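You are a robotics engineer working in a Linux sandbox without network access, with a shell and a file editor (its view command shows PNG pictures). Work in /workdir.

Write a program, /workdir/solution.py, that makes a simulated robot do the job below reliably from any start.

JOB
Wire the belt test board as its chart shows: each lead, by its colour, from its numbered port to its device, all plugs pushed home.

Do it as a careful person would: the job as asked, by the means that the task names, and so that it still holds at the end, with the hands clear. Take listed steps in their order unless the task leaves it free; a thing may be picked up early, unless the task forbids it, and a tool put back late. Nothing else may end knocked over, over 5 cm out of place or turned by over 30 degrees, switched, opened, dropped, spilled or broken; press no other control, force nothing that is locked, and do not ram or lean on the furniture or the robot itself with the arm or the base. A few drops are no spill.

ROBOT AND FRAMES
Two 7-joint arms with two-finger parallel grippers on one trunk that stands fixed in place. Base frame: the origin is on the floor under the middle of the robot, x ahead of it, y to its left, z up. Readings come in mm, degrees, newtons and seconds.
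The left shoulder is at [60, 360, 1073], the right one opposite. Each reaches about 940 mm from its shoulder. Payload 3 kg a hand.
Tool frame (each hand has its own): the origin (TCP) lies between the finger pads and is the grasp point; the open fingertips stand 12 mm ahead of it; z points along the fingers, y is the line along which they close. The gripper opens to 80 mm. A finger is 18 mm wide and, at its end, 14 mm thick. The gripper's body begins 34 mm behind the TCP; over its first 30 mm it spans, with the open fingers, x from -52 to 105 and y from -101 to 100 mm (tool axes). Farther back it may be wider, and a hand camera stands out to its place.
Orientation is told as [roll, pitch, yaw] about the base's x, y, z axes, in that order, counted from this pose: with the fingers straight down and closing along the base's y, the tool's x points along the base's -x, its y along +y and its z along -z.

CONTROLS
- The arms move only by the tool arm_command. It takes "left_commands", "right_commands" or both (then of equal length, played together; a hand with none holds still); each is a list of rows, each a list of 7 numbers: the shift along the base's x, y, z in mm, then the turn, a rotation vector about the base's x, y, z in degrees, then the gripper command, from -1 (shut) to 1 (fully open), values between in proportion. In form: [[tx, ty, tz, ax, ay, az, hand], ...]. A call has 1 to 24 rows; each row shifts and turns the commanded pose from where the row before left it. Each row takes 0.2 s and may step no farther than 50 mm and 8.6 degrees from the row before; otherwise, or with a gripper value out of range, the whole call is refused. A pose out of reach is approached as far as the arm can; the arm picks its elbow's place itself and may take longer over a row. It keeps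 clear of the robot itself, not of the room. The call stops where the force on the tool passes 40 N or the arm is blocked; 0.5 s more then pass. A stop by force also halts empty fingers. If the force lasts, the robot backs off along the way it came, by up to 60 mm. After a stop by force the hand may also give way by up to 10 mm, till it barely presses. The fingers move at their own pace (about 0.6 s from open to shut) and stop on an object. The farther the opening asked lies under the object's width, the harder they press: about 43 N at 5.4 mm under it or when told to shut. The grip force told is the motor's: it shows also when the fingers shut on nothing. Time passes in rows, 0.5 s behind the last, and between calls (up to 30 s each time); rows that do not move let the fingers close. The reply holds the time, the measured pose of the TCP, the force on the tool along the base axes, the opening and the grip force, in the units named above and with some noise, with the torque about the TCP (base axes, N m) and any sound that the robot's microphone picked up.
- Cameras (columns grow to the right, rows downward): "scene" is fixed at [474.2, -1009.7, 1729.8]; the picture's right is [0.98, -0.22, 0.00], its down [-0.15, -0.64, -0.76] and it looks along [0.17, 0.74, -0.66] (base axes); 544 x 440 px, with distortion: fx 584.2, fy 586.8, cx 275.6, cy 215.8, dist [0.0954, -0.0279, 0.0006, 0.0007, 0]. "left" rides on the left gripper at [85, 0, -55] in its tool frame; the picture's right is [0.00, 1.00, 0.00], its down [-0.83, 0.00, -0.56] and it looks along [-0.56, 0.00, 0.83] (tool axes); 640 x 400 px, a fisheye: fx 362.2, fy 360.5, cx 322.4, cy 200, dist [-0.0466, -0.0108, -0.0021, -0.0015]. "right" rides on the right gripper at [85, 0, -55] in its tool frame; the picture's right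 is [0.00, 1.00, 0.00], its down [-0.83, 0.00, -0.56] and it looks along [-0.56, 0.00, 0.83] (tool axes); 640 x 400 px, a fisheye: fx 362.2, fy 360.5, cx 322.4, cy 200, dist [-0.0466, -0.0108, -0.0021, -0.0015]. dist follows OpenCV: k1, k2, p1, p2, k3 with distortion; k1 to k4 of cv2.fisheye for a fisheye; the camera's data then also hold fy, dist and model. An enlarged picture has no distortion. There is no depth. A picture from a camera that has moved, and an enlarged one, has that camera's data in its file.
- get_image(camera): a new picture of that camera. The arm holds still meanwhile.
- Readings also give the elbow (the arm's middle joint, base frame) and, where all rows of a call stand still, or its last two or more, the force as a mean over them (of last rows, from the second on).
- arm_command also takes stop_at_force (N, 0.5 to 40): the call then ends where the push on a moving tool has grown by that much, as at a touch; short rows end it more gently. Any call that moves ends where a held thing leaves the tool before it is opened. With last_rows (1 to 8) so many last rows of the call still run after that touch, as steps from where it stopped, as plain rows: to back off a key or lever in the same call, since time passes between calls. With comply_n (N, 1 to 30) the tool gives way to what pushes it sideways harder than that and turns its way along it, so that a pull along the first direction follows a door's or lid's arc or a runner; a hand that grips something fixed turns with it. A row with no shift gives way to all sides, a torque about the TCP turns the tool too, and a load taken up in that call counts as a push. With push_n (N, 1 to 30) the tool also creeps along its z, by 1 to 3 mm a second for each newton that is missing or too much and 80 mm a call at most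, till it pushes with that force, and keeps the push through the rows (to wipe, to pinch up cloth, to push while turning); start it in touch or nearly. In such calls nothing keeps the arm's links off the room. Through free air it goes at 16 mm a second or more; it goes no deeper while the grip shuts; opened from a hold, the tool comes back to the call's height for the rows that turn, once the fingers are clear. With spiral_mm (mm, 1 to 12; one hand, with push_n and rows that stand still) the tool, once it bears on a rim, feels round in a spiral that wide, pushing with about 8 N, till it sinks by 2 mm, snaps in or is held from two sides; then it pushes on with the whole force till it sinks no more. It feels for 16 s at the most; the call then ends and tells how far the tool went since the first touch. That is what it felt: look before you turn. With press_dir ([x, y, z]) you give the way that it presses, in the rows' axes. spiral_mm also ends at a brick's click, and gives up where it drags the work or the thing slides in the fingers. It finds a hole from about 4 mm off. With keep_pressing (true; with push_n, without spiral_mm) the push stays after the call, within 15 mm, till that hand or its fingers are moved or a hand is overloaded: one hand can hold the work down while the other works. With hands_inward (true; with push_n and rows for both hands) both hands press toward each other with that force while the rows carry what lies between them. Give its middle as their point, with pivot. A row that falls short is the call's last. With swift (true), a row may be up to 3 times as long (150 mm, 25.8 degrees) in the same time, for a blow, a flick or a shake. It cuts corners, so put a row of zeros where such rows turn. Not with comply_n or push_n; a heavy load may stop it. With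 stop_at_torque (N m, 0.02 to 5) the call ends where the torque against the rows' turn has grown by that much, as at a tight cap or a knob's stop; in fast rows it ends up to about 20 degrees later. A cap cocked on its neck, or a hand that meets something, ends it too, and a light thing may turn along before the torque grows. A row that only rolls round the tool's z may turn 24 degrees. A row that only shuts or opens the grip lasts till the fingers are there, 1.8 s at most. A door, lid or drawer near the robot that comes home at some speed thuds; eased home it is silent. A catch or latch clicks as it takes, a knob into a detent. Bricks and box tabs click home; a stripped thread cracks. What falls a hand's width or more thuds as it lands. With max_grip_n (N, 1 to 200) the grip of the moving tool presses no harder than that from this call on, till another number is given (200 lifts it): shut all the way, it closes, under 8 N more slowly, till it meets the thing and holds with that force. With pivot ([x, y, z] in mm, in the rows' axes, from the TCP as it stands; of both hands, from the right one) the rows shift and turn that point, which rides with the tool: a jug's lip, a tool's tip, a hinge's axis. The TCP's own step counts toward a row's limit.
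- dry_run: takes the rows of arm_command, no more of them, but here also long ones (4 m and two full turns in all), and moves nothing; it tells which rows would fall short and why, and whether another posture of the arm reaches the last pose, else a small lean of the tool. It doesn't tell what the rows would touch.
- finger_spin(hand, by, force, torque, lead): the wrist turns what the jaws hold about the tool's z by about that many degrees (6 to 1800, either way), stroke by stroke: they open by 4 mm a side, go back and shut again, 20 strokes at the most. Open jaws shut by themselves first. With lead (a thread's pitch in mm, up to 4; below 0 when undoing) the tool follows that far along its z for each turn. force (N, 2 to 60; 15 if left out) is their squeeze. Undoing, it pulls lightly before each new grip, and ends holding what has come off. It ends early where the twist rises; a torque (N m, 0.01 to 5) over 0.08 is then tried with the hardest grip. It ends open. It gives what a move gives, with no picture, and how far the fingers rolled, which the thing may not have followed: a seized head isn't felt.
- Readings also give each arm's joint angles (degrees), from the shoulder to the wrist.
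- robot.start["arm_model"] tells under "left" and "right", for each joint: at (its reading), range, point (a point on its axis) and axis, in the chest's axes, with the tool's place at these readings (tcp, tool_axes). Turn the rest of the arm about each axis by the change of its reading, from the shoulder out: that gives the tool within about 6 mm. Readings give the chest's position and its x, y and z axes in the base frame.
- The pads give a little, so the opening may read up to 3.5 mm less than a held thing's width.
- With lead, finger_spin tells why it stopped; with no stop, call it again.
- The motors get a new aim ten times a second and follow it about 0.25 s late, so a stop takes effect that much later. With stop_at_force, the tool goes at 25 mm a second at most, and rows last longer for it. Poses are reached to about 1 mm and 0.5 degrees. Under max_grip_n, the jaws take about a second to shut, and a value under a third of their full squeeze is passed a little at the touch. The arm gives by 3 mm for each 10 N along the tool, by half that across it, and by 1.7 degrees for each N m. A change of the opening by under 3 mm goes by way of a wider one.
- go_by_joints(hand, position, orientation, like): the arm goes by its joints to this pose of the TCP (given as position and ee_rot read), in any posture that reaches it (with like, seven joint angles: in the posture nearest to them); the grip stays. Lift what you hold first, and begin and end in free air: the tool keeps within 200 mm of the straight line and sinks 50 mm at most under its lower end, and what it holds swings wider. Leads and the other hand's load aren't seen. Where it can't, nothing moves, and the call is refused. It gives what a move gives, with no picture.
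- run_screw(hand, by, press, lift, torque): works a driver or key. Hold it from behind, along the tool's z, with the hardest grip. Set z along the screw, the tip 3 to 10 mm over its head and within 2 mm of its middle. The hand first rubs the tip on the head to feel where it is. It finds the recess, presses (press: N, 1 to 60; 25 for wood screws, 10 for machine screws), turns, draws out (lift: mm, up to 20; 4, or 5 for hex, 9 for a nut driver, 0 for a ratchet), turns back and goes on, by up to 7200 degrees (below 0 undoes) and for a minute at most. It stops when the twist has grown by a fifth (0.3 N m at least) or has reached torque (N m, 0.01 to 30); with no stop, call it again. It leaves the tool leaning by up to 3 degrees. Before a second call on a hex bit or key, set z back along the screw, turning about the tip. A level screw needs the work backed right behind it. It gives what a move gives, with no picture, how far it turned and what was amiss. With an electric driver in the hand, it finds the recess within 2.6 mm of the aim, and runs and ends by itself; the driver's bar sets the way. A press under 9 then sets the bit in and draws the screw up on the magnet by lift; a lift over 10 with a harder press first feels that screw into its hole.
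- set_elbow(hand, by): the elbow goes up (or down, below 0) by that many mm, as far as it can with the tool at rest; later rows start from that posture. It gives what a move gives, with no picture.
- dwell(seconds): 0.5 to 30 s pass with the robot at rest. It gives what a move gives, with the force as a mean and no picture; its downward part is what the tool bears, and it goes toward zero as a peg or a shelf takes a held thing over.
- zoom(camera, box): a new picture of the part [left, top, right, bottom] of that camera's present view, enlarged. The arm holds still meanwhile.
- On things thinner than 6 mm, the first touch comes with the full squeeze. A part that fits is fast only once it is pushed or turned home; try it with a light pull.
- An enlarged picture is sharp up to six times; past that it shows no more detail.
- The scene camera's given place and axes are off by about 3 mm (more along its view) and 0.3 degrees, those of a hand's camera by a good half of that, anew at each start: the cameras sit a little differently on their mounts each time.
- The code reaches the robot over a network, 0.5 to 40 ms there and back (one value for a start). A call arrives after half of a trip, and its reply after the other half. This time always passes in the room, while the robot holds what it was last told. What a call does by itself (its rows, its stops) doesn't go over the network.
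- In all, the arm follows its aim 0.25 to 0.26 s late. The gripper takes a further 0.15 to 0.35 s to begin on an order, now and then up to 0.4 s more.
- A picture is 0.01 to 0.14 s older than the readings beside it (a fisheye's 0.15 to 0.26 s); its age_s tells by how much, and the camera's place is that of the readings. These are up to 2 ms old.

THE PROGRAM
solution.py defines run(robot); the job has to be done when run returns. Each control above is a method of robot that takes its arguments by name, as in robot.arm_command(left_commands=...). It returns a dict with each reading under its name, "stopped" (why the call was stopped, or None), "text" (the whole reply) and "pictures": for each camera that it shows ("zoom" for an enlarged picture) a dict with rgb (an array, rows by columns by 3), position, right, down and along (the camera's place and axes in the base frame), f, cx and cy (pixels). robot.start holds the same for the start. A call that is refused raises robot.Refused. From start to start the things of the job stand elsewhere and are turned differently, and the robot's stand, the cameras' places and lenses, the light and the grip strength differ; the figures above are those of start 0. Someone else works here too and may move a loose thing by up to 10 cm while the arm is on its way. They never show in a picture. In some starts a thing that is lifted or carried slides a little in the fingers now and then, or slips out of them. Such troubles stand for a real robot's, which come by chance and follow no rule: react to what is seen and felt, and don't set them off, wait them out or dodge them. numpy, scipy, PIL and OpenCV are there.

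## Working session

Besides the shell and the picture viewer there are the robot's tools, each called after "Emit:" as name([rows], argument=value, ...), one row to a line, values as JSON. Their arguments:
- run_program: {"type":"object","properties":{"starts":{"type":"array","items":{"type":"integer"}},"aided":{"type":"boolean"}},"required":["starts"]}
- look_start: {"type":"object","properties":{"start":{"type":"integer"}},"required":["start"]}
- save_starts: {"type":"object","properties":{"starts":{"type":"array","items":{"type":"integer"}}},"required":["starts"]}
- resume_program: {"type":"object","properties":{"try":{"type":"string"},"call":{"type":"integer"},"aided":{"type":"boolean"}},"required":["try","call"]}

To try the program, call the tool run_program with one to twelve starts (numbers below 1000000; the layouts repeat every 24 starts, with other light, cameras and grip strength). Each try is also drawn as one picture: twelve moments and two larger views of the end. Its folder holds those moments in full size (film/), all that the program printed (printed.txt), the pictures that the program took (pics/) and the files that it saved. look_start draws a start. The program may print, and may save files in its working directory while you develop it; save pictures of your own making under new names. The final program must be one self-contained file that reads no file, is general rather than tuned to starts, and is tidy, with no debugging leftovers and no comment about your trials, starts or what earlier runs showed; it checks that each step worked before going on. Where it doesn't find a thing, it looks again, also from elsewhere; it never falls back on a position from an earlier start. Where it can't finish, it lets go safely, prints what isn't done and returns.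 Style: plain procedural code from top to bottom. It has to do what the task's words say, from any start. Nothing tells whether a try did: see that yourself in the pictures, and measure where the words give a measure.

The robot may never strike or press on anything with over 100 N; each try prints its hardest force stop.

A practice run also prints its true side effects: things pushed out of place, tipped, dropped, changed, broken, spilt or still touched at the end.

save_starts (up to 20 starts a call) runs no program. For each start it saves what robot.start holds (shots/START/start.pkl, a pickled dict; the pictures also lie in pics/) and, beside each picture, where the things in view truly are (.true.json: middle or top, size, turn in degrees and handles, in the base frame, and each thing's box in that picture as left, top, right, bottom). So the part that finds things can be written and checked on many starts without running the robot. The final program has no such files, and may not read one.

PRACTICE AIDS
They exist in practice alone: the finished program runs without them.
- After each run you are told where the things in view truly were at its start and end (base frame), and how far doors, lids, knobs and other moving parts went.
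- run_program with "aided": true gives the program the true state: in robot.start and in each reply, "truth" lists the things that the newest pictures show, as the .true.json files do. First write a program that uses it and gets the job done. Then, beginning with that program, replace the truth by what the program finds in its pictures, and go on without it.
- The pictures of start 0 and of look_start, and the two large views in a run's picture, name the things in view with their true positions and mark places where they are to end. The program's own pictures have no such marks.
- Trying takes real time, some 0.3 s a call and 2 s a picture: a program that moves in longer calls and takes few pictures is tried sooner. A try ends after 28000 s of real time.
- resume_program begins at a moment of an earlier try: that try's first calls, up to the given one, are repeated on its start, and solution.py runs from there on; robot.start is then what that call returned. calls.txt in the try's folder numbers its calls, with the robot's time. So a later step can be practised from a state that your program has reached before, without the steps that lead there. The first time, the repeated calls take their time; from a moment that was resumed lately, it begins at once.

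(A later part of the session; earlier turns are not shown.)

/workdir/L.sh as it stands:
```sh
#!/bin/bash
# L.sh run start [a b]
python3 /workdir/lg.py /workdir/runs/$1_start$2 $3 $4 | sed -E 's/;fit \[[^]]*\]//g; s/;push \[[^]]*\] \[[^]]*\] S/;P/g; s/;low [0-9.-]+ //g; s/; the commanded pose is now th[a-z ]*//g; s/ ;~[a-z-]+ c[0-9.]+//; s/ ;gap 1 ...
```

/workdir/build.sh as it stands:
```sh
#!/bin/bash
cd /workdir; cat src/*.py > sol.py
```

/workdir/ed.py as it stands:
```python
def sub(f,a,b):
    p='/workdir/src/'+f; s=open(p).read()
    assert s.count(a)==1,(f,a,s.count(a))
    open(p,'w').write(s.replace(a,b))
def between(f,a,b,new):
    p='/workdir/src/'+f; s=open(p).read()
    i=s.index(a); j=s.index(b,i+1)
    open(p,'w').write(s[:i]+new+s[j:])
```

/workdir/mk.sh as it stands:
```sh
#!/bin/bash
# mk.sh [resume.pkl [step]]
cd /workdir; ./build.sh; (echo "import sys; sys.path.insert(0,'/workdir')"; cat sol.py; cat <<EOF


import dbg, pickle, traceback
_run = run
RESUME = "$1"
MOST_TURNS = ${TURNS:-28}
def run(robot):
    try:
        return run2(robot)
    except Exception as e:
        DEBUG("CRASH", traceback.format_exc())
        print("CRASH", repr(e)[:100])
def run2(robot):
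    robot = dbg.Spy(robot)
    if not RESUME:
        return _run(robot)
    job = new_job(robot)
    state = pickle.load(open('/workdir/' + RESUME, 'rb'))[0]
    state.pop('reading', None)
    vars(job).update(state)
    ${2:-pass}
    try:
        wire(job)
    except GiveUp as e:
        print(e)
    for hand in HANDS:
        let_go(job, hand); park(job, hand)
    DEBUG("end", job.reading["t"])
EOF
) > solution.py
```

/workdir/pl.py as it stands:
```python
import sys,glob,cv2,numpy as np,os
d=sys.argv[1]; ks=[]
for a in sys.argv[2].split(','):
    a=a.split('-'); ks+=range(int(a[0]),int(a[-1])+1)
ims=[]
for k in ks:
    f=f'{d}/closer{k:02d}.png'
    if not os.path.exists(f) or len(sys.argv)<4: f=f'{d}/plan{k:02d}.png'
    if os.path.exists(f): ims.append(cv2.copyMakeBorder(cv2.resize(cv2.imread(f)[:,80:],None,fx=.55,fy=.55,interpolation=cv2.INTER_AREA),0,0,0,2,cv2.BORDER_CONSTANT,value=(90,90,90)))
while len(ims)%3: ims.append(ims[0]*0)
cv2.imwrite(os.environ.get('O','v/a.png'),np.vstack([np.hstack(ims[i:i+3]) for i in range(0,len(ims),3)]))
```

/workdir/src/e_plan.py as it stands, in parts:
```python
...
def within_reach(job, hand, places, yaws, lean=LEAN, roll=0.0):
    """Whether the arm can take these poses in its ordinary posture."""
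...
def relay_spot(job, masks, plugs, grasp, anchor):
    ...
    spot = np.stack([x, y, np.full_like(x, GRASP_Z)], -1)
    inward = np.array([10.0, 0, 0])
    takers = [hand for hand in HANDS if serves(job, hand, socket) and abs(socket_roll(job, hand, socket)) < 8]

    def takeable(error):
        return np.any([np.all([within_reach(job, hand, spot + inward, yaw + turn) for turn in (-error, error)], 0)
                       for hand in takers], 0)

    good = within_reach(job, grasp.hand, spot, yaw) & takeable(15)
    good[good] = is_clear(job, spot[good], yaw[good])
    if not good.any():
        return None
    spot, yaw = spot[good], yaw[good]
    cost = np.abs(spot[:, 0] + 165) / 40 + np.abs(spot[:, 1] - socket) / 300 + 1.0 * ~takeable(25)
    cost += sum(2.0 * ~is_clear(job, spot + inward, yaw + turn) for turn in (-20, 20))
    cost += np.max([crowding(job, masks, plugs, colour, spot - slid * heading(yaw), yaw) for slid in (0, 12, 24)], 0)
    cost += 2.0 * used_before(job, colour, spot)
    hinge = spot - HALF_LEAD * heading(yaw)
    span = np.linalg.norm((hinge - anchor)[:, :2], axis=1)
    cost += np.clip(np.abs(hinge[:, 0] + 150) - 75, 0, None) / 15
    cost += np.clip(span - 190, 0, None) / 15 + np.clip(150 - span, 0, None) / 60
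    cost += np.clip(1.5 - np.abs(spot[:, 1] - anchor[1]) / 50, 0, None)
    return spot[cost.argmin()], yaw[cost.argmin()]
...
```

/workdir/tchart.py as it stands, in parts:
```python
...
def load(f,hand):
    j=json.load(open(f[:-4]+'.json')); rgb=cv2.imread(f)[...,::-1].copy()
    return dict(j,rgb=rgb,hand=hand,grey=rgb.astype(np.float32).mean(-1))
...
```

```bash
cd /workdir && python3 - <<'EOF'
from ed import *
sub('e_plan.py','''    cost = np.abs(spot[:, 0] + 165) / 40 + np.abs(spot[:, 1] - socket) / 300 + 1.0 * ~takeable(25)
''','''    cost = np.abs(spot[:, 0] + 165) / 40 + np.abs(spot[:, 1] - socket) / 300
''')
sub('e_plan.py','''
    def takeable(error):
        return np.any([np.all([within_reach(job, hand, spot + inward, yaw + turn) for turn in (-error, error)], 0)
                       for hand in takers], 0)

    good = within_reach(job, grasp.hand, spot, yaw) & takeable(15)
''','''    good = within_reach(job, grasp.hand, spot, yaw)
    good &= np.any([within_reach(job, hand, spot + inward, yaw - 15) & within_reach(job, hand, spot + inward, yaw + 15)
                    for hand in takers], 0)
''')
EOF
./build.sh; python3 t9.py 025_start35/plan{08,16,19,23} 025_start26/plan12 025_start36/plan{06,15}; python3 -c "
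import pickle
d=pickle.load(open('shots/0/start.pkl','rb')); print([j['range'] for j in d['arm_model']['left']['joints']] if isinstance(d['arm_model']['left'],dict) and 'joints' in d['arm_model']['left'] else str(d['arm_model']['left'])[:900])"
```

```text
start35/plan08 -51 o L orange>-345 relay c0.0 yaw 80 s-1 w23 b8 at -159,345 spot -160,144,75 2.5s
start35/plan16 -51 y L yellow>-175 relay c0.0 yaw 73 s-1 w23 b8 at -139,422 spot -160,192,90 1.7s
start35/plan19 -51 g R green>335 relay c0.0 yaw -80 s1 w23 b8 at -162,-315 spot -160,272,75 1.0s
start35/plan23 -51 b R blue>210 relay c0.0 yaw -82 s1 w23 b8 at -152,-418 spot -172,272,75 0.6s
start26/plan12 -49 y L yellow>-175 relay c0.0 yaw 64 s-1 w23 b8 at -166,393 spot -172,192,90 1.9s
start36/plan06 1 o L orange>-345 relay c0.0 yaw 82 s-1 w23 b8 at -173,351 spot -136,-192,-75 2.9s
start36/plan15 1 b R blue>210 relay c0.4 yaw -49 s1 w28 b8 at -130,-356 spot -184,144,75 1.4s
{'at': [12.38, -11.17, 5.66, 135.22, 1.33, 55.97, 17.09], 'range': [[-164.0, 164.0], [-99.0, 99.0], [-164.0, 164.0], [6.0, 174.0], [-164.0, 164.0], [-33.0, 179.0], [-209.0, 119.0]], 'point': [[60.0, 360.0, 0.0], [60.0, 360.0, 0.0], [0.2, 373.1, 310.0], [77.2, 347.9, 325.9], [424.6, 238.5, 178.9], [424.6, 238.5, 178.9], [508.5, 212.5, 71.8]], 'axis': [[0.0, 0.0, -1.0], [0.2144, 0.9768, 0.0], [0.1891, -0.0415, -0.9811], [0.3078, 0.9513, 0.0191], [-0.7911, 0.2447, 0.5606], [0.2955, 0.9554, -0.0001], [0.0011, -0.0002, 1.0]], 'slides': [False, False, False, False, False, False, False], 'tcp': [508.4, 212.5, -28.2], 'tool_axes': [[-1.0, 0.0016, 0.0011], [0.0016, 1.0, 0.0002], [-0.0011, 0.0002, -1.0]]}
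```

```bash
cd /workdir && TURNS=45 ./mk.sh
```

```text
(no output)
```

Emit:
run_program(starts=[41,43,44,45,46,47,60,27,28,31,32,34])

```text
start 41: the program ran to its end; ended at 1305 s after 717 calls; force stops 0; side effects: none; picture: runs/026_start41/film.png
truly, at the start (base frame, mm): yellow lead middle [762.0, 388.0, 743.0]; yellow plug middle [699.0, 272.0, 747.0], turned -34.0 degrees; yellow plug middle [738.0, 244.0, 747.0], turned 145.0 degrees; green lead middle [610.0, -329.0, 743.0]; green plug middle [568.0, -192.0, 747.0], turned 31.0 degrees; green plug middle [616.0, -186.0, 747.0], turned 8.0 degrees; orange lead middle [686.0, 241.0, 743.0]; orange plug middle [697.0, 150.0, 747.0], turned -33.0 degrees; orange plug middle [737.0, 123.0, 747.0], turned 146.0 degrees; blue lead middle [740.0, -364.0, 743.0]; blue plug middle [677.0, -239.0, 747.0], turned -157.0 degrees; blue plug middle [721.0, -220.0, 747.0], turned -158.0 degrees; purple lead middle [611.0, 67.0, 743.0]; purple plug middle [573.0, -71.0, 747.0], turned -5.0 degrees; purple plug middle [620.0, -76.0, 747.0], turned 174.0 degrees
truly, at the end (base frame, mm): yellow lead middle [682.0, -71.0, 777.0]; yellow plug middle [770.0, 84.0, 792.0], turned 99.0 degrees; yellow plug middle [770.0, -175.0, 792.0], turned 90.0 degrees; green lead middle [662.0, 187.0, 777.0]; green plug middle [770.0, 42.0, 792.0], turned 90.0 degrees; green plug middle [770.0, 335.0, 792.0], turned -90.0 degrees; orange lead middle [688.0, -167.0, 775.0]; orange plug middle [770.0, 0.0, 792.0], turned -148.0 degrees; orange plug middle [770.0, -345.0, 793.0], turned -91.0 degrees; blue lead middle [670.0, 81.0, 773.0]; blue plug middle [770.0, -42.0, 792.0], turned -102.0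 degrees; blue plug middle [770.0, 210.0, 792.0], turned -89.0 degrees; purple lead middle [643.0, -179.0, 759.0]; purple plug middle [770.0, -255.0, 792.0], turned -91.0 degrees; purple plug middle [770.0, -84.0, 792.0], turned 91.0 degrees
All leads are wired as the chart shows, and all plugs were seen to be home.
end 1304.7 turns 28

start 43: the program ran to its end; ended at 1112 s after 617 calls; force stops 0; side effects: none; picture: runs/026_start43/film.png
truly, at the start (base frame, mm): yellow lead middle [629.0, 354.0, 743.0]; yellow plug middle [697.0, 227.0, 747.0], turned 39.0 degrees; yellow plug middle [735.0, 257.0, 747.0], turned -143.0 degrees; green lead middle [564.0, -341.0, 743.0]; green plug middle [584.0, -199.0, 747.0], turned -17.0 degrees; green plug middle [629.0, -214.0, 747.0], turned -18.0 degrees; orange lead middle [696.0, 259.0, 749.0]; orange plug middle [681.0, 120.0, 747.0], turned 2.0 degrees; orange plug middle [729.0, 121.0, 747.0], turned -179.0 degrees; blue lead middle [740.0, -355.0, 743.0]; blue plug middle [686.0, -224.0, 747.0], turned -164.0 degrees; blue plug middle [731.0, -211.0, 747.0], turned -165.0 degrees; purple lead middle [618.0, 51.0, 743.0]; purple plug middle [619.0, -92.0, 747.0], turned 10.0 degrees; purple plug middle [666.0, -84.0, 747.0], turned -171.0 degrees
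truly, at the end (base frame, mm): yellow lead middle [671.0, -46.0, 775.0]; yellow plug middle [770.0, 84.0, 792.0], turned 93.0 degrees; green lead middle [666.0, 188.0, 775.0]; green plug middle [770.0, 42.0, 792.0], turned -88.0 degrees; green plug middle [770.0, 335.0, 792.0], turned -89.0 degrees; orange lead middle [674.0, -172.0, 778.0]; orange plug middle [770.0, 0.0, 792.0], turned -99.0 degrees; orange plug middle [770.0, -345.0, 792.0], turned 93.0 degrees; blue lead middle [656.0, 82.0, 777.0]; blue plug middle [770.0, -42.0, 792.0], turned -93.0 degrees; blue plug middle [771.0, 210.0, 792.0], turned -90.0 degrees; purple lead middle [638.0, -168.0, 763.0]; purple plug middle [770.0, -255.0, 792.0], turned -91.0 degrees; purple plug middle [770.0, -84.0, 792.0], turned 91.0 degrees
All leads are wired as the chart shows, and all plugs were seen to be home.
end 1112.0 turns 20

start 44: the program ran to its end; ended at 869 s after 508 calls; force stops 0; side effects: none; picture: runs/026_start44/film.png
truly, at the start (base frame, mm): yellow lead middle [679.0, 325.0, 743.0]; yellow plug middle [695.0, 182.0, 747.0], turned 17.0 degrees; yellow plug middle [741.0, 196.0, 747.0], turned -164.0 degrees; green lead middle [572.0, -341.0, 744.0]; green plug middle [560.0, -192.0, 747.0], turned 171.0 degrees; green plug middle [607.0, -210.0, 748.0], turned -166.0 degrees; orange lead middle [581.0, 344.0, 743.0]; orange plug middle [565.0, 202.0, 747.0], turned 4.0 degrees; orange plug middle [613.0, 205.0, 747.0], turned -177.0 degrees; blue lead middle [626.0, -316.0, 744.0]; blue plug middle [651.0, -175.0, 747.0], turned -13.0 degrees; blue plug middle [693.0, -191.0, 747.0], turned -20.0 degrees; purple lead middle [579.0, 33.0, 743.0];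 purple plug middle [597.0, -109.0, 747.0], turned 18.0 degrees; purple plug middle [643.0, -95.0, 747.0], turned -163.0 degrees
truly, at the end (base frame, mm): yellow lead middle [667.0, -45.0, 775.0]; yellow plug middle [770.0, 84.0, 792.0], turned -91.0 degrees; green lead middle [664.0, 186.0, 774.0]; green plug middle [770.0, 42.0, 792.0], turned -90.0 degrees; green plug middle [770.0, 335.0, 792.0], turned -90.0 degrees; orange lead middle [669.0, -172.0, 775.0]; orange plug middle [770.0, -345.0, 792.0], turned 97.0 degrees; orange plug middle [770.0, 0.0, 792.0], turned 91.0 degrees; blue lead middle [661.0, 82.0, 778.0]; blue plug middle [770.0, -42.0, 792.0], turned -75.0 degrees; blue plug middle [771.0, 210.0, 792.0], turned -90.0 degrees; purple lead middle [638.0, -167.0, 764.0]; purple plug middle [770.0, -255.0, 792.0], turned -98.0 degrees; purple plug middle [770.0, -84.0, 792.0], turned 92.0 degrees
All leads are wired as the chart shows, and all plugs were seen to be home.
end 869.2 turns 18

start 45: the program ran to its end; ended at 1502 s after 841 calls; force stops 1, the hardest at 40 N; side effects: none; picture: runs/026_start45/film.png
truly, at the start (base frame, mm): yellow lead middle [736.0, 263.0, 743.0]; yellow plug middle [685.0, 131.0, 747.0], turned -14.0 degrees; yellow plug middle [731.0, 119.0, 747.0], turned 166.0 degrees; green lead middle [703.0, -260.0, 743.0]; green plug middle [702.0, -116.0, 747.0], turned 170.0 degrees; green plug middle [749.0, -124.0, 747.0], turned -9.0 degrees; orange lead middle [584.0, 378.0, 743.0]; orange plug middle [573.0, 235.0, 747.0], turned 6.0 degrees; orange plug middle [621.0, 240.0, 747.0], turned -175.0 degrees; blue lead middle [665.0, -336.0, 744.0]; blue plug middle [677.0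, -193.0, 747.0], turned -15.0 degrees; blue plug middle [724.0, -206.0, 747.0], turned -14.0 degrees; purple lead middle [643.0, 92.0, 743.0]; purple plug middle [652.0, -52.0, 747.0], turned 14.0 degrees; purple plug middle [699.0, -41.0, 747.0], turned -167.0 degrees
truly, at the end (base frame, mm): yellow lead middle [669.0, -46.0, 777.0]; yellow plug middle [770.0, 84.0, 792.0], turned -90.0 degrees; yellow plug middle [770.0, -175.0, 792.0], turned 92.0 degrees; green lead middle [538.0, -551.0, 738.0]; green plug middle [675.0, -533.0, 747.0], turned 110.0 degrees; green plug middle [674.0, -557.0, 748.0], turned -25.0 degrees; orange lead middle [679.0, -172.0, 773.0]; orange plug middle [770.0, 0.0, 792.0], turned 100.0 degrees; orange plug middle [770.0, -345.0, 792.0], turned -91.0 degrees; blue lead middle [658.0, 83.0, 777.0]; blue plug middle [770.0, -42.0, 792.0], turned -92.0 degrees; blue plug middle [770.0, 210.0, 792.0], turned -91.0 degrees; purple lead middle [639.0, -169.0, 761.0]; purple plug middle [770.0, -255.0, 792.0], turned 91.0 degrees; purple plug middle [770.0, -84.0, 792.0], turned 92.0 degrees
Stopped: not all plugs could be brought home
Not done: 2 of the green lead's plugs.
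end 1501.6 turns 45

start 46: the program ran to its end; ended at 918 s after 530 calls; force stops 0; side effects: none; picture: runs/026_start46/film.png
truly, at the start (base frame, mm): yellow lead middle [650.0, 244.0, 748.0]; yellow plug middle [694.0, 109.0, 747.0], turned 28.0 degrees; yellow plug middle [735.0, 131.0, 747.0], turned -152.0 degrees; green lead middle [567.0, -337.0, 743.0]; green plug middle [578.0, -194.0, 747.0], turned -13.0 degrees; green plug middle [625.0, -206.0, 747.0], turned -13.0 degrees; orange lead middle [679.0, 336.0, 743.0]; orange plug middle [581.0, 231.0, 747.0], turned -33.0 degrees; orange plug middle [621.0, 204.0, 747.0], turned 146.0 degrees; blue lead middle [687.0, -367.0, 743.0]; blue plug middle [697.0, -224.0, 747.0], turned 166.0 degrees; blue plug middle [744.0, -235.0, 747.0], turned 165.0 degrees; purple lead middle [623.0, 120.0, 743.0]; purple plug middle [563.0, -2.0, 747.0], turned 3.0 degrees; purple plug middle [611.0, 0.0, 747.0], turned -178.0 degrees
truly, at the end (base frame, mm): yellow lead middle [679.0, -59.0, 781.0]; yellow plug middle [770.0, 84.0, 792.0], turned 93.0 degrees; yellow plug middle [770.0, -175.0, 792.0], turned 90.0 degrees; green lead middle [666.0, 188.0, 775.0]; green plug middle [770.0, 42.0, 792.0], turned -88.0 degrees; green plug middle [770.0, 335.0, 792.0], turned -87.0 degrees; orange lead middle [672.0, -165.0, 773.0]; orange plug middle [770.0, 0.0, 792.0], turned -121.0 degrees; orange plug middle [770.0, -344.0, 792.0], turned 91.0 degrees; blue lead middle [656.0, 81.0, 776.0]; blue plug middle [770.0, -42.0, 792.0], turned -90.0 degrees; blue plug middle [770.0, 210.0, 792.0], turned -85.0 degrees; purple lead middle [656.0, -152.0, 764.0]; purple plug middle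 [770.0, -255.0, 792.0], turned -89.0 degrees; purple plug middle [770.0, -84.0, 792.0], turned -91.0 degrees
All leads are wired as the chart shows, and all plugs were seen to be home.
end 918.3 turns 18

start 47: the program ran to its end; ended at 1278 s after 707 calls; force stops 0; side effects: none; picture: runs/026_start47/film.png
truly, at the start (base frame, mm): yellow lead middle [741.0, 315.0, 743.0]; yellow plug middle [678.0, 188.0, 747.0], turned -20.0 degrees; yellow plug middle [722.0, 172.0, 747.0], turned 159.0 degrees; green lead middle [561.0, -430.0, 743.0]; green plug middle [572.0, -287.0, 747.0], turned 161.0 degrees; green plug middle [619.0, -299.0, 747.0], turned -14.0 degrees; orange lead middle [612.0, 359.0, 743.0]; orange plug middle [589.0, 218.0, 747.0], turned 1.0 degrees; orange plug middle [636.0, 218.0, 747.0], turned 180.0 degrees; blue lead middle [664.0, -415.0, 743.0]; blue plug middle [670.0, -272.0, 747.0], turned 168.0 degrees; blue plug middle [717.0, -282.0, 747.0], turned 167.0 degrees; purple lead middle [669.0, 74.0, 743.0]; purple plug middle [664.0, -66.0, 747.0], turned 0.0 degrees; purple plug middle [711.0, -66.0, 747.0], turned 180.0 degrees
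truly, at the end (base frame, mm): yellow lead middle [649.0, -97.0, 766.0]; yellow plug middle [770.0, -225.0, 792.0], turned -88.0 degrees; yellow plug middle [770.0, 34.0, 792.0], turned 91.0 degrees; green lead middle [671.0, 138.0, 776.0]; green plug middle [770.0, -8.0, 792.0], turned 88.0 degrees; green plug middle [770.0, 285.0, 792.0], turned -92.0 degrees; orange lead middle [684.0, -221.0, 780.0]; orange plug middle [770.0, -50.0, 792.0], turned -129.0 degrees; orange plug middle [770.0, -395.0, 792.0], turned -89.0 degrees; blue lead middle [652.0, 35.0, 778.0]; blue plug middle [770.0, -92.0, 792.0], turned -87.0 degrees; blue plug middle [770.0, 160.0, 792.0], turned -90.0 degrees; purple lead middle [640.0, -222.0, 760.0]; purple plug middle [770.0, -305.0, 792.0], turned -97.0 degrees; purple plug middle [770.0, -134.0, 792.0], turned 92.0 degrees
All leads are wired as the chart shows, and all plugs were seen to be home.
end 1278.4 turns 29

start 60: the program ran to its end; ended at 1181 s after 657 calls; force stops 0; side effects: none; picture: runs/026_start60/film.png
truly, at the start (base frame, mm): yellow lead middle [759.0, 291.0, 774.0]; yellow plug middle [698.0, 176.0, 747.0], turned 164.0 degrees; yellow plug middle [736.0, 158.0, 747.0], turned 159.0 degrees; green lead middle [564.0, -344.0, 743.0]; green plug middle [577.0, -201.0, 747.0], turned 122.0 degrees; green plug middle [623.0, -214.0, 747.0], turned -14.0 degrees; orange lead middle [665.0, 402.0, 743.0]; orange plug middle [603.0, 273.0, 747.0], turned -15.0 degrees; orange plug middle [649.0, 260.0, 747.0], turned 163.0 degrees; blue lead middle [748.0, -394.0, 743.0]; blue plug middle [686.0, -267.0, 747.0], turned -160.0 degrees; blue plug middle [731.0, -250.0,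 747.0], turned -161.0 degrees; purple lead middle [673.0, 90.0, 743.0]; purple plug middle [694.0, -51.0, 747.0], turned 17.0 degrees; purple plug middle [740.0, -37.0, 747.0], turned -164.0 degrees
truly, at the end (base frame, mm): yellow lead middle [672.0, -43.0, 774.0]; yellow plug middle [770.0, 84.0, 792.0], turned -102.0 degrees; green lead middle [667.0, 188.0, 775.0]; green plug middle [770.0, 42.0, 792.0], turned -84.0 degrees; green plug middle [770.0, 335.0, 792.0], turned -90.0 degrees; orange lead middle [672.0, -172.0, 775.0]; orange plug middle [770.0, 0.0, 792.0], turned -89.0 degrees; orange plug middle [770.0, -345.0, 792.0], turned 86.0 degrees; blue lead middle [658.0, 81.0, 778.0]; blue plug middle [770.0, -42.0, 792.0], turned 86.0 degrees; blue plug middle [770.0, 210.0, 792.0], turned -85.0 degrees; purple lead middle [639.0, -168.0, 762.0]; purple plug middle [770.0, -255.0, 792.0], turned 93.0 degrees; purple plug middle [770.0, -84.0, 792.0], turned 91.0 degrees
All leads are wired as the chart shows, and all plugs were seen to be home.
end 1181.0 turns 24

start 27: the program ran to its end; ended at 818 s after 467 calls; force stops 0; side effects: none; picture: runs/026_start27/film.png
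truly, at the start (base frame, mm): yellow lead middle [693.0, 271.0, 743.0]; yellow plug middle [691.0, 128.0, 747.0], turned 9.0 degrees; yellow plug middle [738.0, 135.0, 747.0], turned -172.0 degrees; green lead middle [622.0, -397.0, 743.0]; green plug middle [570.0, -258.0, 747.0], turned -167.0 degrees; green plug middle [619.0, -257.0, 747.0], turned -170.0 degrees; orange lead middle [626.0, 358.0, 743.0]; orange plug middle [578.0, 223.0, 747.0], turned -9.0 degrees; orange plug middle [625.0, 215.0, 747.0], turned 170.0 degrees; blue lead middle [633.0, -317.0, 748.0]; blue plug middle [707.0, -183.0, 747.0], turned 146.0 degrees; blue plug middle [732.0, -232.0, 747.0], turned 154.0 degrees; purple lead middle [517.0, 78.0, 725.0]; purple plug middle [572.0, -52.0, 747.0], turned -146.0 degrees; purple plug middle [611.0, -24.0, 747.0], turned -143.0 degrees
truly, at the end (base frame, mm): yellow lead middle [665.0, -46.0, 778.0]; yellow plug middle [770.0, 84.0, 792.0], turned -91.0 degrees; yellow plug middle [770.0, -175.0, 792.0], turned -95.0 degrees; green lead middle [664.0, 188.0, 775.0]; green plug middle [770.0, 42.0, 792.0], turned -42.0 degrees; green plug middle [770.0, 335.0, 792.0], turned -90.0 degrees; orange lead middle [677.0, -173.0, 777.0]; orange plug middle [770.0, 0.0, 792.0], turned 96.0 degrees; orange plug middle [770.0, -345.0, 793.0], turned 74.0 degrees; blue lead middle [667.0, 91.0, 784.0]; blue plug middle [770.0, -42.0, 792.0], turned 93.0 degrees; blue plug middle [770.0, 210.0, 792.0], turned 91.0 degrees; purple lead middle [637.0, -165.0, 766.0]; purple plug middle [770.0, -255.0, 792.0], turned -90.0 degrees; purple plug middle [770.0, -84.0, 792.0], turned 91.0 degrees
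All leads are wired as the chart shows, and all plugs were seen to be home.
end 818.1 turns 16

start 28: the program ran to its end; ended at 1243 s after 667 calls; force stops 0; side effects: none; picture: runs/026_start28/film.png
truly, at the start (base frame, mm): yellow lead middle [751.0, 321.0, 743.0]; yellow plug middle [691.0, 206.0, 747.0], turned -37.0 degrees; yellow plug middle [729.0, 177.0, 747.0], turned 142.0 degrees; green lead middle [633.0, -388.0, 744.0]; green plug middle [576.0, -253.0, 747.0], turned 15.0 degrees; green plug middle [618.0, -248.0, 747.0], turned 15.0 degrees; orange lead middle [620.0, 319.0, 743.0]; orange plug middle [573.0, 184.0, 747.0], turned -9.0 degrees; orange plug middle [620.0, 176.0, 747.0], turned 170.0 degrees; blue lead middle [685.0, -391.0, 744.0]; blue plug middle [673.0, -250.0, 747.0], turned 175.0 degrees; blue plug middle [721.0, -251.0, 747.0], turned 175.0 degrees; purple lead middle [644.0, 82.0, 743.0]; purple plug middle [649.0, -53.0, 747.0], turned 18.0 degrees; purple plug middle [695.0, -39.0, 747.0], turned -163.0 degrees
truly, at the end (base frame, mm): yellow lead middle [674.0, -41.0, 770.0]; yellow plug middle [770.0, 84.0, 792.0], turned 93.0 degrees; yellow plug middle [770.0, -175.0, 792.0], turned -91.0 degrees; green lead middle [710.0, 190.0, 777.0]; green plug middle [770.0, 42.0, 792.0], turned -91.0 degrees; green plug middle [770.0, 335.0, 792.0], turned -91.0 degrees; orange lead middle [672.0, -172.0, 788.0]; orange plug middle [770.0, 0.0, 792.0], turned 91.0 degrees; orange plug middle [770.0, -345.0, 792.0], turned -92.0 degrees; blue lead middle [649.0, 88.0, 778.0]; blue plug middle [770.0, -42.0, 792.0], turned -90.0 degrees; blue plug middle [770.0, 210.0, 792.0], turned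 -91.0 degrees; purple lead middle [644.0, -163.0, 761.0]; purple plug middle [770.0, -255.0, 792.0], turned -92.0 degrees; purple plug middle [770.0, -84.0, 792.0], turned 93.0 degrees
All leads are wired as the chart shows, and all plugs were seen to be home.
end 1242.9 turns 25

start 31: the program ran to its end; ended at 1268 s after 748 calls; force stops 0; side effects: none; picture: runs/026_start31/film.png
truly, at the start (base frame, mm): yellow lead middle [684.0, 291.0, 743.0]; yellow plug middle [692.0, 148.0, 748.0], turned 53.0 degrees; yellow plug middle [738.0, 158.0, 747.0], turned -168.0 degrees; green lead middle [631.0, -405.0, 743.0]; green plug middle [586.0, -282.0, 747.0], turned -3.0 degrees; green plug middle [635.0, -251.0, 747.0], turned 8.0 degrees; orange lead middle [642.0, 183.0, 743.0]; orange plug middle [683.0, 70.0, 747.0], turned 2.0 degrees; orange plug middle [731.0, 72.0, 747.0], turned -178.0 degrees; blue lead middle [663.0, -418.0, 746.0]; blue plug middle [688.0, -278.0, 748.0], turned 166.0 degrees; blue plug middle [731.0, -292.0, 747.0], turned -19.0 degrees; purple lead middle [582.0, -15.0, 743.0]; purple plug middle [614.0, -155.0, 747.0], turned 23.0 degrees; purple plug middle [658.0, -136.0, 747.0], turned -158.0 degrees
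truly, at the end (base frame, mm): yellow lead middle [684.0, -101.0, 778.0]; yellow plug middle [770.0, 34.0, 792.0], turned 93.0 degrees; yellow plug middle [770.0, -225.0, 792.0], turned -94.0 degrees; green lead middle [666.0, 139.0, 775.0]; green plug middle [770.0, -8.0, 792.0], turned -83.0 degrees; green plug middle [770.0, 285.0, 792.0], turned -94.0 degrees; orange lead middle [682.0, -227.0, 772.0]; orange plug middle [770.0, -50.0, 792.0], turned -163.0 degrees; orange plug middle [770.0, -395.0, 792.0], turned 86.0 degrees; blue lead middle [686.0, 36.0, 775.0]; blue plug middle [770.0, 160.0, 792.0], turned 91.0 degrees; blue plug middle [770.0, -92.0, 792.0], turned -90.0 degrees; purple lead middle [640.0, -218.0, 761.0]; purple plug middle [770.0, -305.0, 792.0], turned -96.0 degrees; purple plug middle [770.0, -134.0, 792.0], turned 91.0 degrees
All leads are wired as the chart shows, and all plugs were seen to be home.
end 1268.4 turns 32

start 32: the program ran to its end; ended at 828 s after 478 calls; force stops 1, the hardest at 40 N; side effects: none; picture: runs/026_start32/film.png
truly, at the start (base frame, mm): yellow lead middle [726.0, 345.0, 743.0]; yellow plug middle [678.0, 207.0, 747.0], turned -10.0 degrees; yellow plug middle [706.0, 209.0, 747.0], turned -19.0 degrees; green lead middle [627.0, -323.0, 743.0]; green plug middle [581.0, -188.0, 747.0], turned 18.0 degrees; green plug middle [629.0, -180.0, 747.0], turned 10.0 degrees; orange lead middle [721.0, 242.0, 744.0]; orange plug middle [689.0, 102.0, 747.0], turned 177.0 degrees; orange plug middle [736.0, 99.0, 747.0], turned 176.0 degrees; blue lead middle [729.0, -386.0, 743.0]; blue plug middle [668.0, -256.0, 747.0], turned -165.0 degrees; blue plug middle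 [715.0, -243.0, 747.0], turned -166.0 degrees; purple lead middle [687.0, 57.0, 743.0]; purple plug middle [701.0, -62.0, 747.0], turned -12.0 degrees; purple plug middle [747.0, -72.0, 747.0], turned 168.0 degrees
truly, at the end (base frame, mm): yellow lead middle [680.0, -69.0, 780.0]; yellow plug middle [770.0, 84.0, 792.0], turned -103.0 degrees; yellow plug middle [770.0, -175.0, 792.0], turned 96.0 degrees; green lead middle [664.0, 187.0, 775.0]; green plug middle [770.0, 42.0, 792.0], turned -89.0 degrees; green plug middle [770.0, 335.0, 791.0], turned -80.0 degrees; orange lead middle [670.0, -172.0, 774.0]; orange plug middle [770.0, -345.0, 792.0], turned -91.0 degrees; orange plug middle [770.0, 0.0, 792.0], turned 91.0 degrees; blue lead middle [661.0, 83.0, 777.0]; blue plug middle [770.0, -42.0, 792.0], turned 86.0 degrees; blue plug middle [770.0, 210.0, 792.0], turned -90.0 degrees; purple lead middle [645.0, -194.0, 764.0]; purple plug middle [770.0, -255.0, 792.0], turned -91.0 degrees; purple plug middle [770.0, -84.0, 792.0], turned -126.0 degrees
All leads are wired as the chart shows, and all plugs were seen to be home.
end 827.5 turns 17

start 34: the program ran to its end; ended at 915 s after 529 calls; force stops 0; side effects: none; picture: runs/026_start34/film.png
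truly, at the start (base frame, mm): yellow lead middle [742.0, 431.0, 743.0]; yellow plug middle [669.0, 309.0, 747.0], turned 156.0 degrees; yellow plug middle [713.0, 290.0, 747.0], turned 157.0 degrees; green lead middle [633.0, -298.0, 743.0]; green plug middle [569.0, -169.0, 747.0], turned 40.0 degrees; green plug middle [615.0, -155.0, 747.0], turned 17.0 degrees; orange lead middle [576.0, 397.0, 743.0]; orange plug middle [563.0, 254.0, 747.0], turned 5.0 degrees; orange plug middle [611.0, 258.0, 747.0], turned -176.0 degrees; blue lead middle [754.0, -310.0, 745.0]; blue plug middle [690.0, -186.0, 747.0], turned -155.0 degrees; blue plug middle [733.0, -166.0, 747.0], turned 25.0 degrees; purple lead middle [656.0, 198.0, 743.0]; purple plug middle [578.0, 86.0, 747.0], turned -11.0 degrees; purple plug middle [624.0, 76.0, 747.0], turned 168.0 degrees
truly, at the end (base frame, mm): yellow lead middle [664.0, 7.0, 773.0]; yellow plug middle [770.0, 134.0, 792.0], turned -94.0 degrees; yellow plug middle [770.0, -125.0, 792.0], turned -91.0 degrees; green lead middle [664.0, 241.0, 780.0]; green plug middle [770.0, 92.0, 792.0], turned 90.0 degrees; green plug middle [770.0, 385.0, 792.0], turned 91.0 degrees; orange lead middle [680.0, -124.0, 780.0]; orange plug middle [770.0, 50.0, 792.0], turned 94.0 degrees; orange plug middle [770.0, -295.0, 792.0], turned 91.0 degrees; blue lead middle [649.0, 134.0, 764.0]; blue plug middle [770.0, 260.0, 792.0], turned -89.0 degrees; blue plug middle [770.0, 8.0, 792.0], turned 84.0 degrees; purple lead middle [659.0, -109.0, 762.0]; purple plug middle [770.0, -34.0, 791.0], turned 122.0 degrees; purple plug middle [770.0, -205.0, 792.0], turned -91.0 degrees
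All leads are wired as the chart shows, and all plugs were seen to be home.
end 915.0 turns 19
```

```bash
cd /workdir; W=230 ./L.sh 026 45 | head -50; python3 pl.py runs/026_start45 1-12,19-30; python3 tl.py 026
```

```text
1 t=65 R blue>pull - c0.0 yaw -16 s-1 w14 b235 at -150,-426 ;gap 3.5
2 t=104 R green>pull - c4.2 yaw -80 s-1 w14 b185 at -80,-469 ;low 4.5
3 t=130 R green>pull - c4.2 yaw 86 s1 w14 b185 at -32,-464 ;gap 3.5
4 t=167 R purple>-255 c0.0 yaw -76 s1 w23 at -131,-43 ;tow 85 0.1 False P N N ;anew purple ;tow 45 1.7 True ;outside [-314. -246. 130.] [ -56. -255. 59.]  0.98 ;P True
7 t=322 R purple>-84 c1.4 yaw 22 s-1 w36 at -62,63 P
8 t=364 L orange>0 c0.0 yaw -84 s1 w23 at -211,243 ;tow 340 0.0 False P N N ;anew orange ;tow 380 0.5 True ;outside [-314. 14. 130.] [-56. -0. 60.]  0.97 ;P True
11 t=509 L orange>-345 relay c0.0 yaw 85 s-1 w23 at -165,371 >-136,-192,-75
12 t=548 R orange>-345 c0.0 yaw -79 s-1 w23 at -136,-184 P
13 t=593 L yellow>84 c2.2 yaw -90 s1 w62 at -112,142 ;tow 414 0.1 False P N N ;anew yellow ;tow 414 2.1 False  0.97 ;P True
16 t=710 L yellow>-175 relay c0.0 yaw 71 s-1 w23 at -143,431 >-160,176,90
17 t=747 R yellow>-175 c0.0 yaw 79 s-1 w23 at -160,170 P
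18 t=790 R blue>-42 c5.1 yaw 110 s-1 w23 at -166,-551 ;tow -382 0.0 False P N N ;anew blue ;tow -342 1.9 False  0.98 ;P True N N ;anew blue ;tow -382 2.2 False  0.97 ;P True
23 t=974 R blue>210 relay c0.3 yaw -76 s1 w29 at -161,-382 >-160,208,75
24 t=1013 L blue>210 c0.0 yaw 93 s-1 w23 at -158,186 P
25 t=1057 R green>shift - c1.5 yaw 28 s1 w14 b65 at -179,-480 ;gap 3.7 ;shift [ -97. -501. 14.] [-157. -522. 14.] 0.8
26 t=1086 R green>shift - c1.5 yaw 12 s-1 w14 b65 at -159,-519 ;gap 3.9 ;shift [-114. -440. 14.] [-172. -469. 14.] 0.8
27 t=1116 R green>shift - c1.4 yaw 25 s-1 w14 b56 at -165,-467 ;gap 3.8 ;shift [-148. -388. 14.] [-187. -419. 14.] 0.8
28 t=1147 R green>shift - c1.1 yaw 33 s1 w14 b47 at -189,-420 ;HARD n651 in row 12 (right hand): the force on the tool passed its limit at 40 N ( ;gap 4.0 ;shift [-122. -526. 14.] [-165. -546. 14.] 2.0
29 t=1177 R green>42 c2.1 yaw -3 s-1 w57 at -113,-538 ;~none
30 t=1192 R green>42 c1.7 yaw 165 s1 w28 at -200,-552 ;~none
31 t=1214 R green>42 c4.8 yaw -34 s-1 w52 at -109,-549 ;~none
32 t=1229 R green>42 c7.5 yaw 24 s-1 w52 at -117,-548 ;~none
33 t=1248 R green>42 c6.2 yaw 166 s1 w62 at -205,-568 ;~none
34 t=1270 R green>42 c7.0 yaw 166 s1 w62 b12 at -192,-535 ;~none
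35 t=1294 R green>shift - c1.5 yaw 4 s-1 w14 b65 at -170,-551 ;gap 3.9 ;shift [-112. -602. 14.] [-160. -597. 14.] 1000.8
36 t=1320 R green>42 c10.6 yaw -37 s-1 w70 b4 at -119,-574 ;~none
37 t=1334 R green>42 c9.4 yaw 164 s1 w62 b12 at -190,-570 ;~none
38 t=1357 R green>42 c14.3 yaw -37 s-1 w52 at -109,-552 ;~none
39 t=1373 R green>42 c12.6 yaw 166 s1 w28 b12 at -185,-553 ;~none
40 t=1395 R green>42 c16.8 yaw 22 s-1 w52 at -117,-551 ;~none
41 t=1410 R green>42 c15.6 yaw 164 s1 w62 at -186,-536 ;~none
42 t=1432 R green>42 c19.7 yaw -6 s-1 w57 b12 at -116,-541 ;~none
43 t=1449 R green>42 c18.5 yaw 166 s1 w62 b4 at -198,-569 ;~none
44 t=1470 R green>42 c17.2 yaw 151 s1 w70 b12 at -177,-537 ;~none
45 t=1490 R green>42 c22.7 yaw -37 s-1 w70 b4 at -119,-573 ;~none ;end 1501.6
026 tows 82
  b -164,13,84 -153,31,85 -167,54,82 -146,18,71 -91,76,68 -209,10,82 off -147,4,76 -171,91,82 -179,-8,74
  ba -153,-20,85 -163,22,79 -69,27,52 -156,7,76
  bao -25,-17,36
  bo -172,24,90 -205,38,92
  g -157,-35,68 -104,-4,72 -153,-17,76 -158,-16,79 -145,14,74 -170,6,85 -135,-34,60 -145,-25,73 -145,-53,74 -149,-34,76
  ga -146,24,74
  go -193,-18,79
  o -129,-21,80 off -117,-90,31 -147,22,79 -155,15,79 -144,-64,135 -157,-30,73 -245,2,89 off -156,25,82 -253,-4,100 off
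  oa -196,23,81
  oao -135,42,76 -164,0,85 off
  p -152,37,84 off -173,9,79 -123,-13,45 -148,-38,90 -76,29,69 -195,12,84 -152,18,79 off -151,9,114 off off
  pa off -130,7,100
  pao off -97,11,77 off off -48,65,47 -57,24,52 -140,-4,71 -151,84,82
  y -152,23,76 -127,25,71 -126,36,74 -150,4,73 -42,-18,49 -153,9,61 -161,25,79 -128,34,76 -11,-44,41 -119,-57,66 off -173,4,92
  ya -141,25,71 -189,56,77
  yao -247,-10,89
  off 9 of 56 mean [-147.    1.   77.] sd [40. 35. 16.]
  relay ('b', False) 1,-2,7
  relay ('b', True) 5,-2,20 -3,-10,-1 -4,-19,15 0,-1,22 5,-15,26 2,4,15 4,0,19 1,-14,18 3,5,10 -4,-2,6 0,4,17
  relay ('g', False) 2,-3,1
  relay ('g', True) 2,-1,12 2,-3,14 0,0,12 -1,0,10 2,1,12 1,-2,20 6,0,9 3,-2,14 0,-2,13
  relay ('o', False) -3,-5,-34 0,0,-4
  relay ('o', True) 0,7,-8 3,48,-30 2,-1,-5 -4,3,-7
  relay ('p', False) -1,7,-4
  relay ('y', False) 0,4,-28 0,-2,-10 0,22,-15
  relay ('y', True) 1,3,-9 -1,0,-9 2,2,-22 1,3,-11 1,2,-11 0,2,-11 0,0,-6 5,6,-6
```

View /workdir/v/a.png

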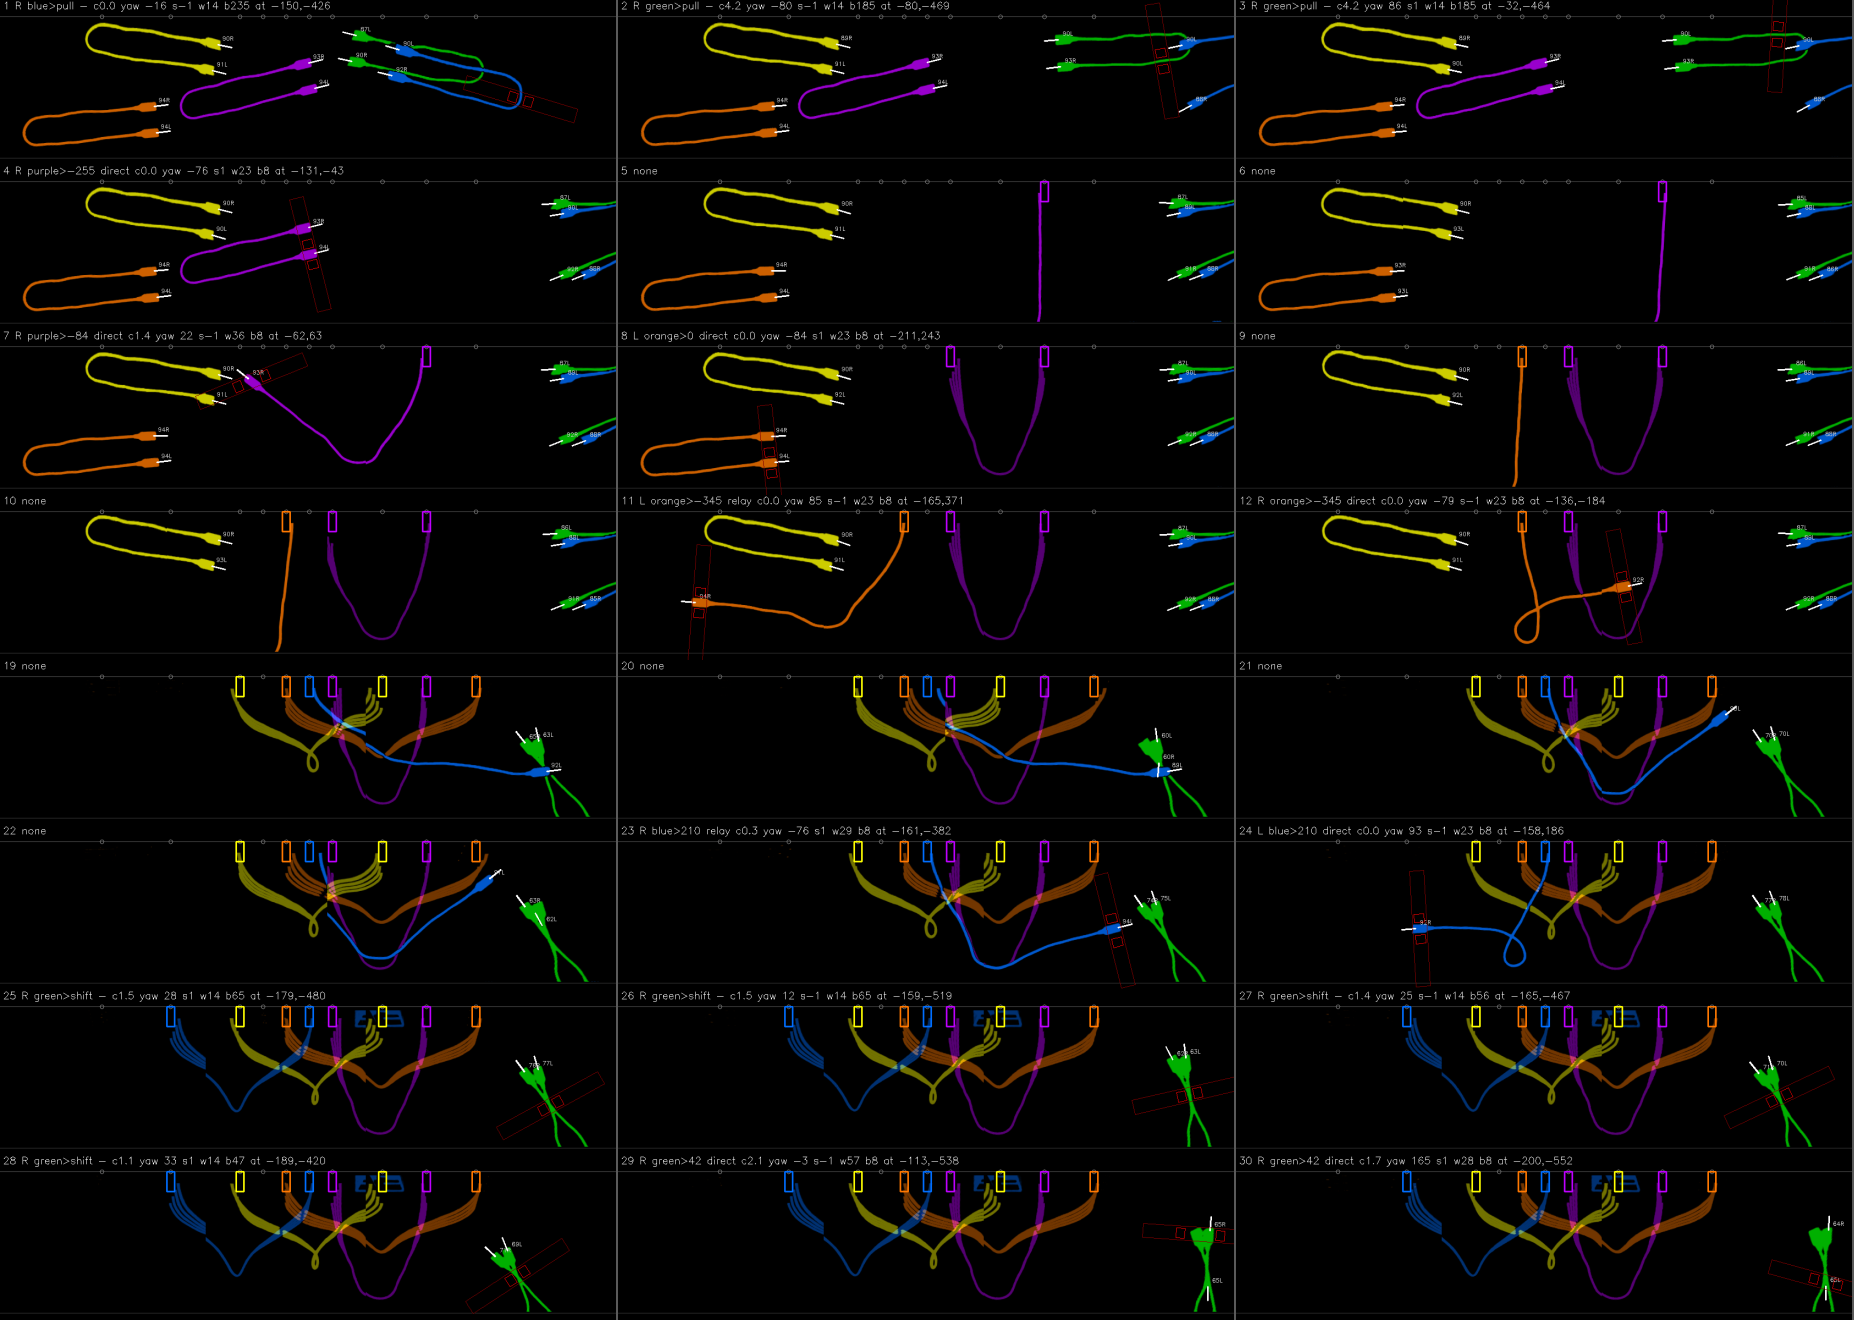

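```bash
cd /workdir && diff src_v4/a_base.py src/a_base.py | grep '^[<>]' | head -50; grep -n "def tow_plan" -A18 src_v4/e_plan.py; sed -n '/^def tow(/,/^def release/p' src_v4/f_handle.py
```

```text
> POSTURE = (0.0, 7.0, 5.0, 121.0, 0.0, 54.0)
> DRAG_Z = 32.0
> SNAG_FORCE = 4.0
< PULL_LANES = {-85.0: 100.0, -175.0: 30.0}
> PULL_LANES = {-55.0: 100.0, -145.0: 30.0}
> 
> 
> def unwind(job, hand):
>     """Puts the arm back into its ordinary posture where the shoulder has drifted, which swings the elbow out."""
>     joints = job.reading[hand + "_joint angles"]
>     if abs(joints[2]) > 55:
>         try:
>             job.reading = job.robot.go_by_joints(hand=hand, position=list(job.reading[hand + "_position"]),
>                                                  orientation=list(job.reading[hand + "_ee_rot"]),
>                                                  like=[*POSTURE, joints[6]])
>             DEBUG("unwind", hand, joints, job.reading[hand + "_joint angles"], job.reading["stopped"])
>         except job.robot.Refused as refusal:
>             print("The arm keeps its posture:", refusal)
175:def tow_plan(job, masks, plugs, colour, bend, hand, socket):
176-    """How to tow a lead to a socket so that its other plug comes to lie well: that plug's spot and the hand's top place.
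177-
178-    The lead folds most readily to the side to which it bends of itself."""
179-    span, side = patch(np.arange(220.0, 411, 10), [1, -1])
180-    spot = np.stack([np.full_like(span, REST_X), socket + side * span, np.full_like(span, GRASP_Z)], -1)
181-    top = np.stack([np.full_like(span, TOW_X), socket + side * (1.17 * span), np.full_like(span, TOW_Z)], -1)
182-    cost = np.clip(330 - span, 0, None) / 25 + np.abs(span - 340) / 80 + 2.0 * (side != bend)
183-    cost += 0.6 * crowding(job, masks, plugs, colour, spot, 60.0 * side, 22) + 2.0 * used_before(job, colour, spot)
184-    cost += NO_WAY * ~(within_reach(job, hand, top, 0.0, TOW_LEAN) & (side * top[:, 1] < HAND_ROOM[1] - 110))
185-    k = cost.argmin()
186-    return Record(cost=cost[k], spot=spot[k], top=top[k])
187-
188-
189-def shift_target(job, masks, plugs, grasp):
190-    """Where to take a pinched cable so that its plug swings away from the lead's other half and lies free."""
191-    plug = grasp.plug
192-    turn = -plug.side * np.arange(12.0, 33, 4)
193-    spot = at_height(plug.place, GRASP_Z) + HALF_LEAD * (heading(plug.yaw + turn) - heading(plug.yaw))
def tow(job, hand, colour, plan, socket, overhanging=False):
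    """Lifts a lead by the held plug till its far plug just touches the bench, and lays it down toward a socket.

    A lead that hangs over the bench's edge is lifted outside of it, so that its plug doesn't catch there."""
    now, (yaw, _, _) = pose(job, hand)
    job.laid.append((colour, plan.spot))
    DEBUG("tow", plan.spot[1], round(plan.cost, 1), overhanging)
    if overhanging:
        rise = [(np.array([-BENCH_DEPTH, now[1], z]), 0.0, lean) for z, lean in ((150, LEAN), (TOW_Z + 45, TOW_LEAN))]
    else:
        ways = [at_height(now - back * heading(yaw), HALF_LEAD) for back in (90, 45, 0)]
        ways = [np.array([np.clip(way[0], -170, -110), *way[1:]]) for way in ways]
        way = next((way for way in ways if within_reach(job, hand, way, 0.6 * yaw, 2 * LEAN)), ways[-1])
        rise = [(at_height(now, max(now[2], 60)), yaw, LEAN), (way, 0.6 * yaw, 2 * LEAN)]
    run = plan.top[1] - socket
    fall = [(np.array([TOW_X + 15, socket + 0.89 * run, TOW_Z - 40]), 0.0, TOW_LEAN),
            (np.array([TOW_X + 15, socket + 0.23 * run, TOW_Z - 12 - 0.6 * abs(run)]), 0.0, (TOW_LEAN + LEAN) / 2),
            ready_pose(job, hand, socket)]
    return (haul(job, hand, rise, step=20.0) and haul(job, hand, [(plan.top, 0.0, TOW_LEAN)], step=16.0, rest=4)
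            and haul(job, hand, fall, step=20.0))


def release(job, hand):
```

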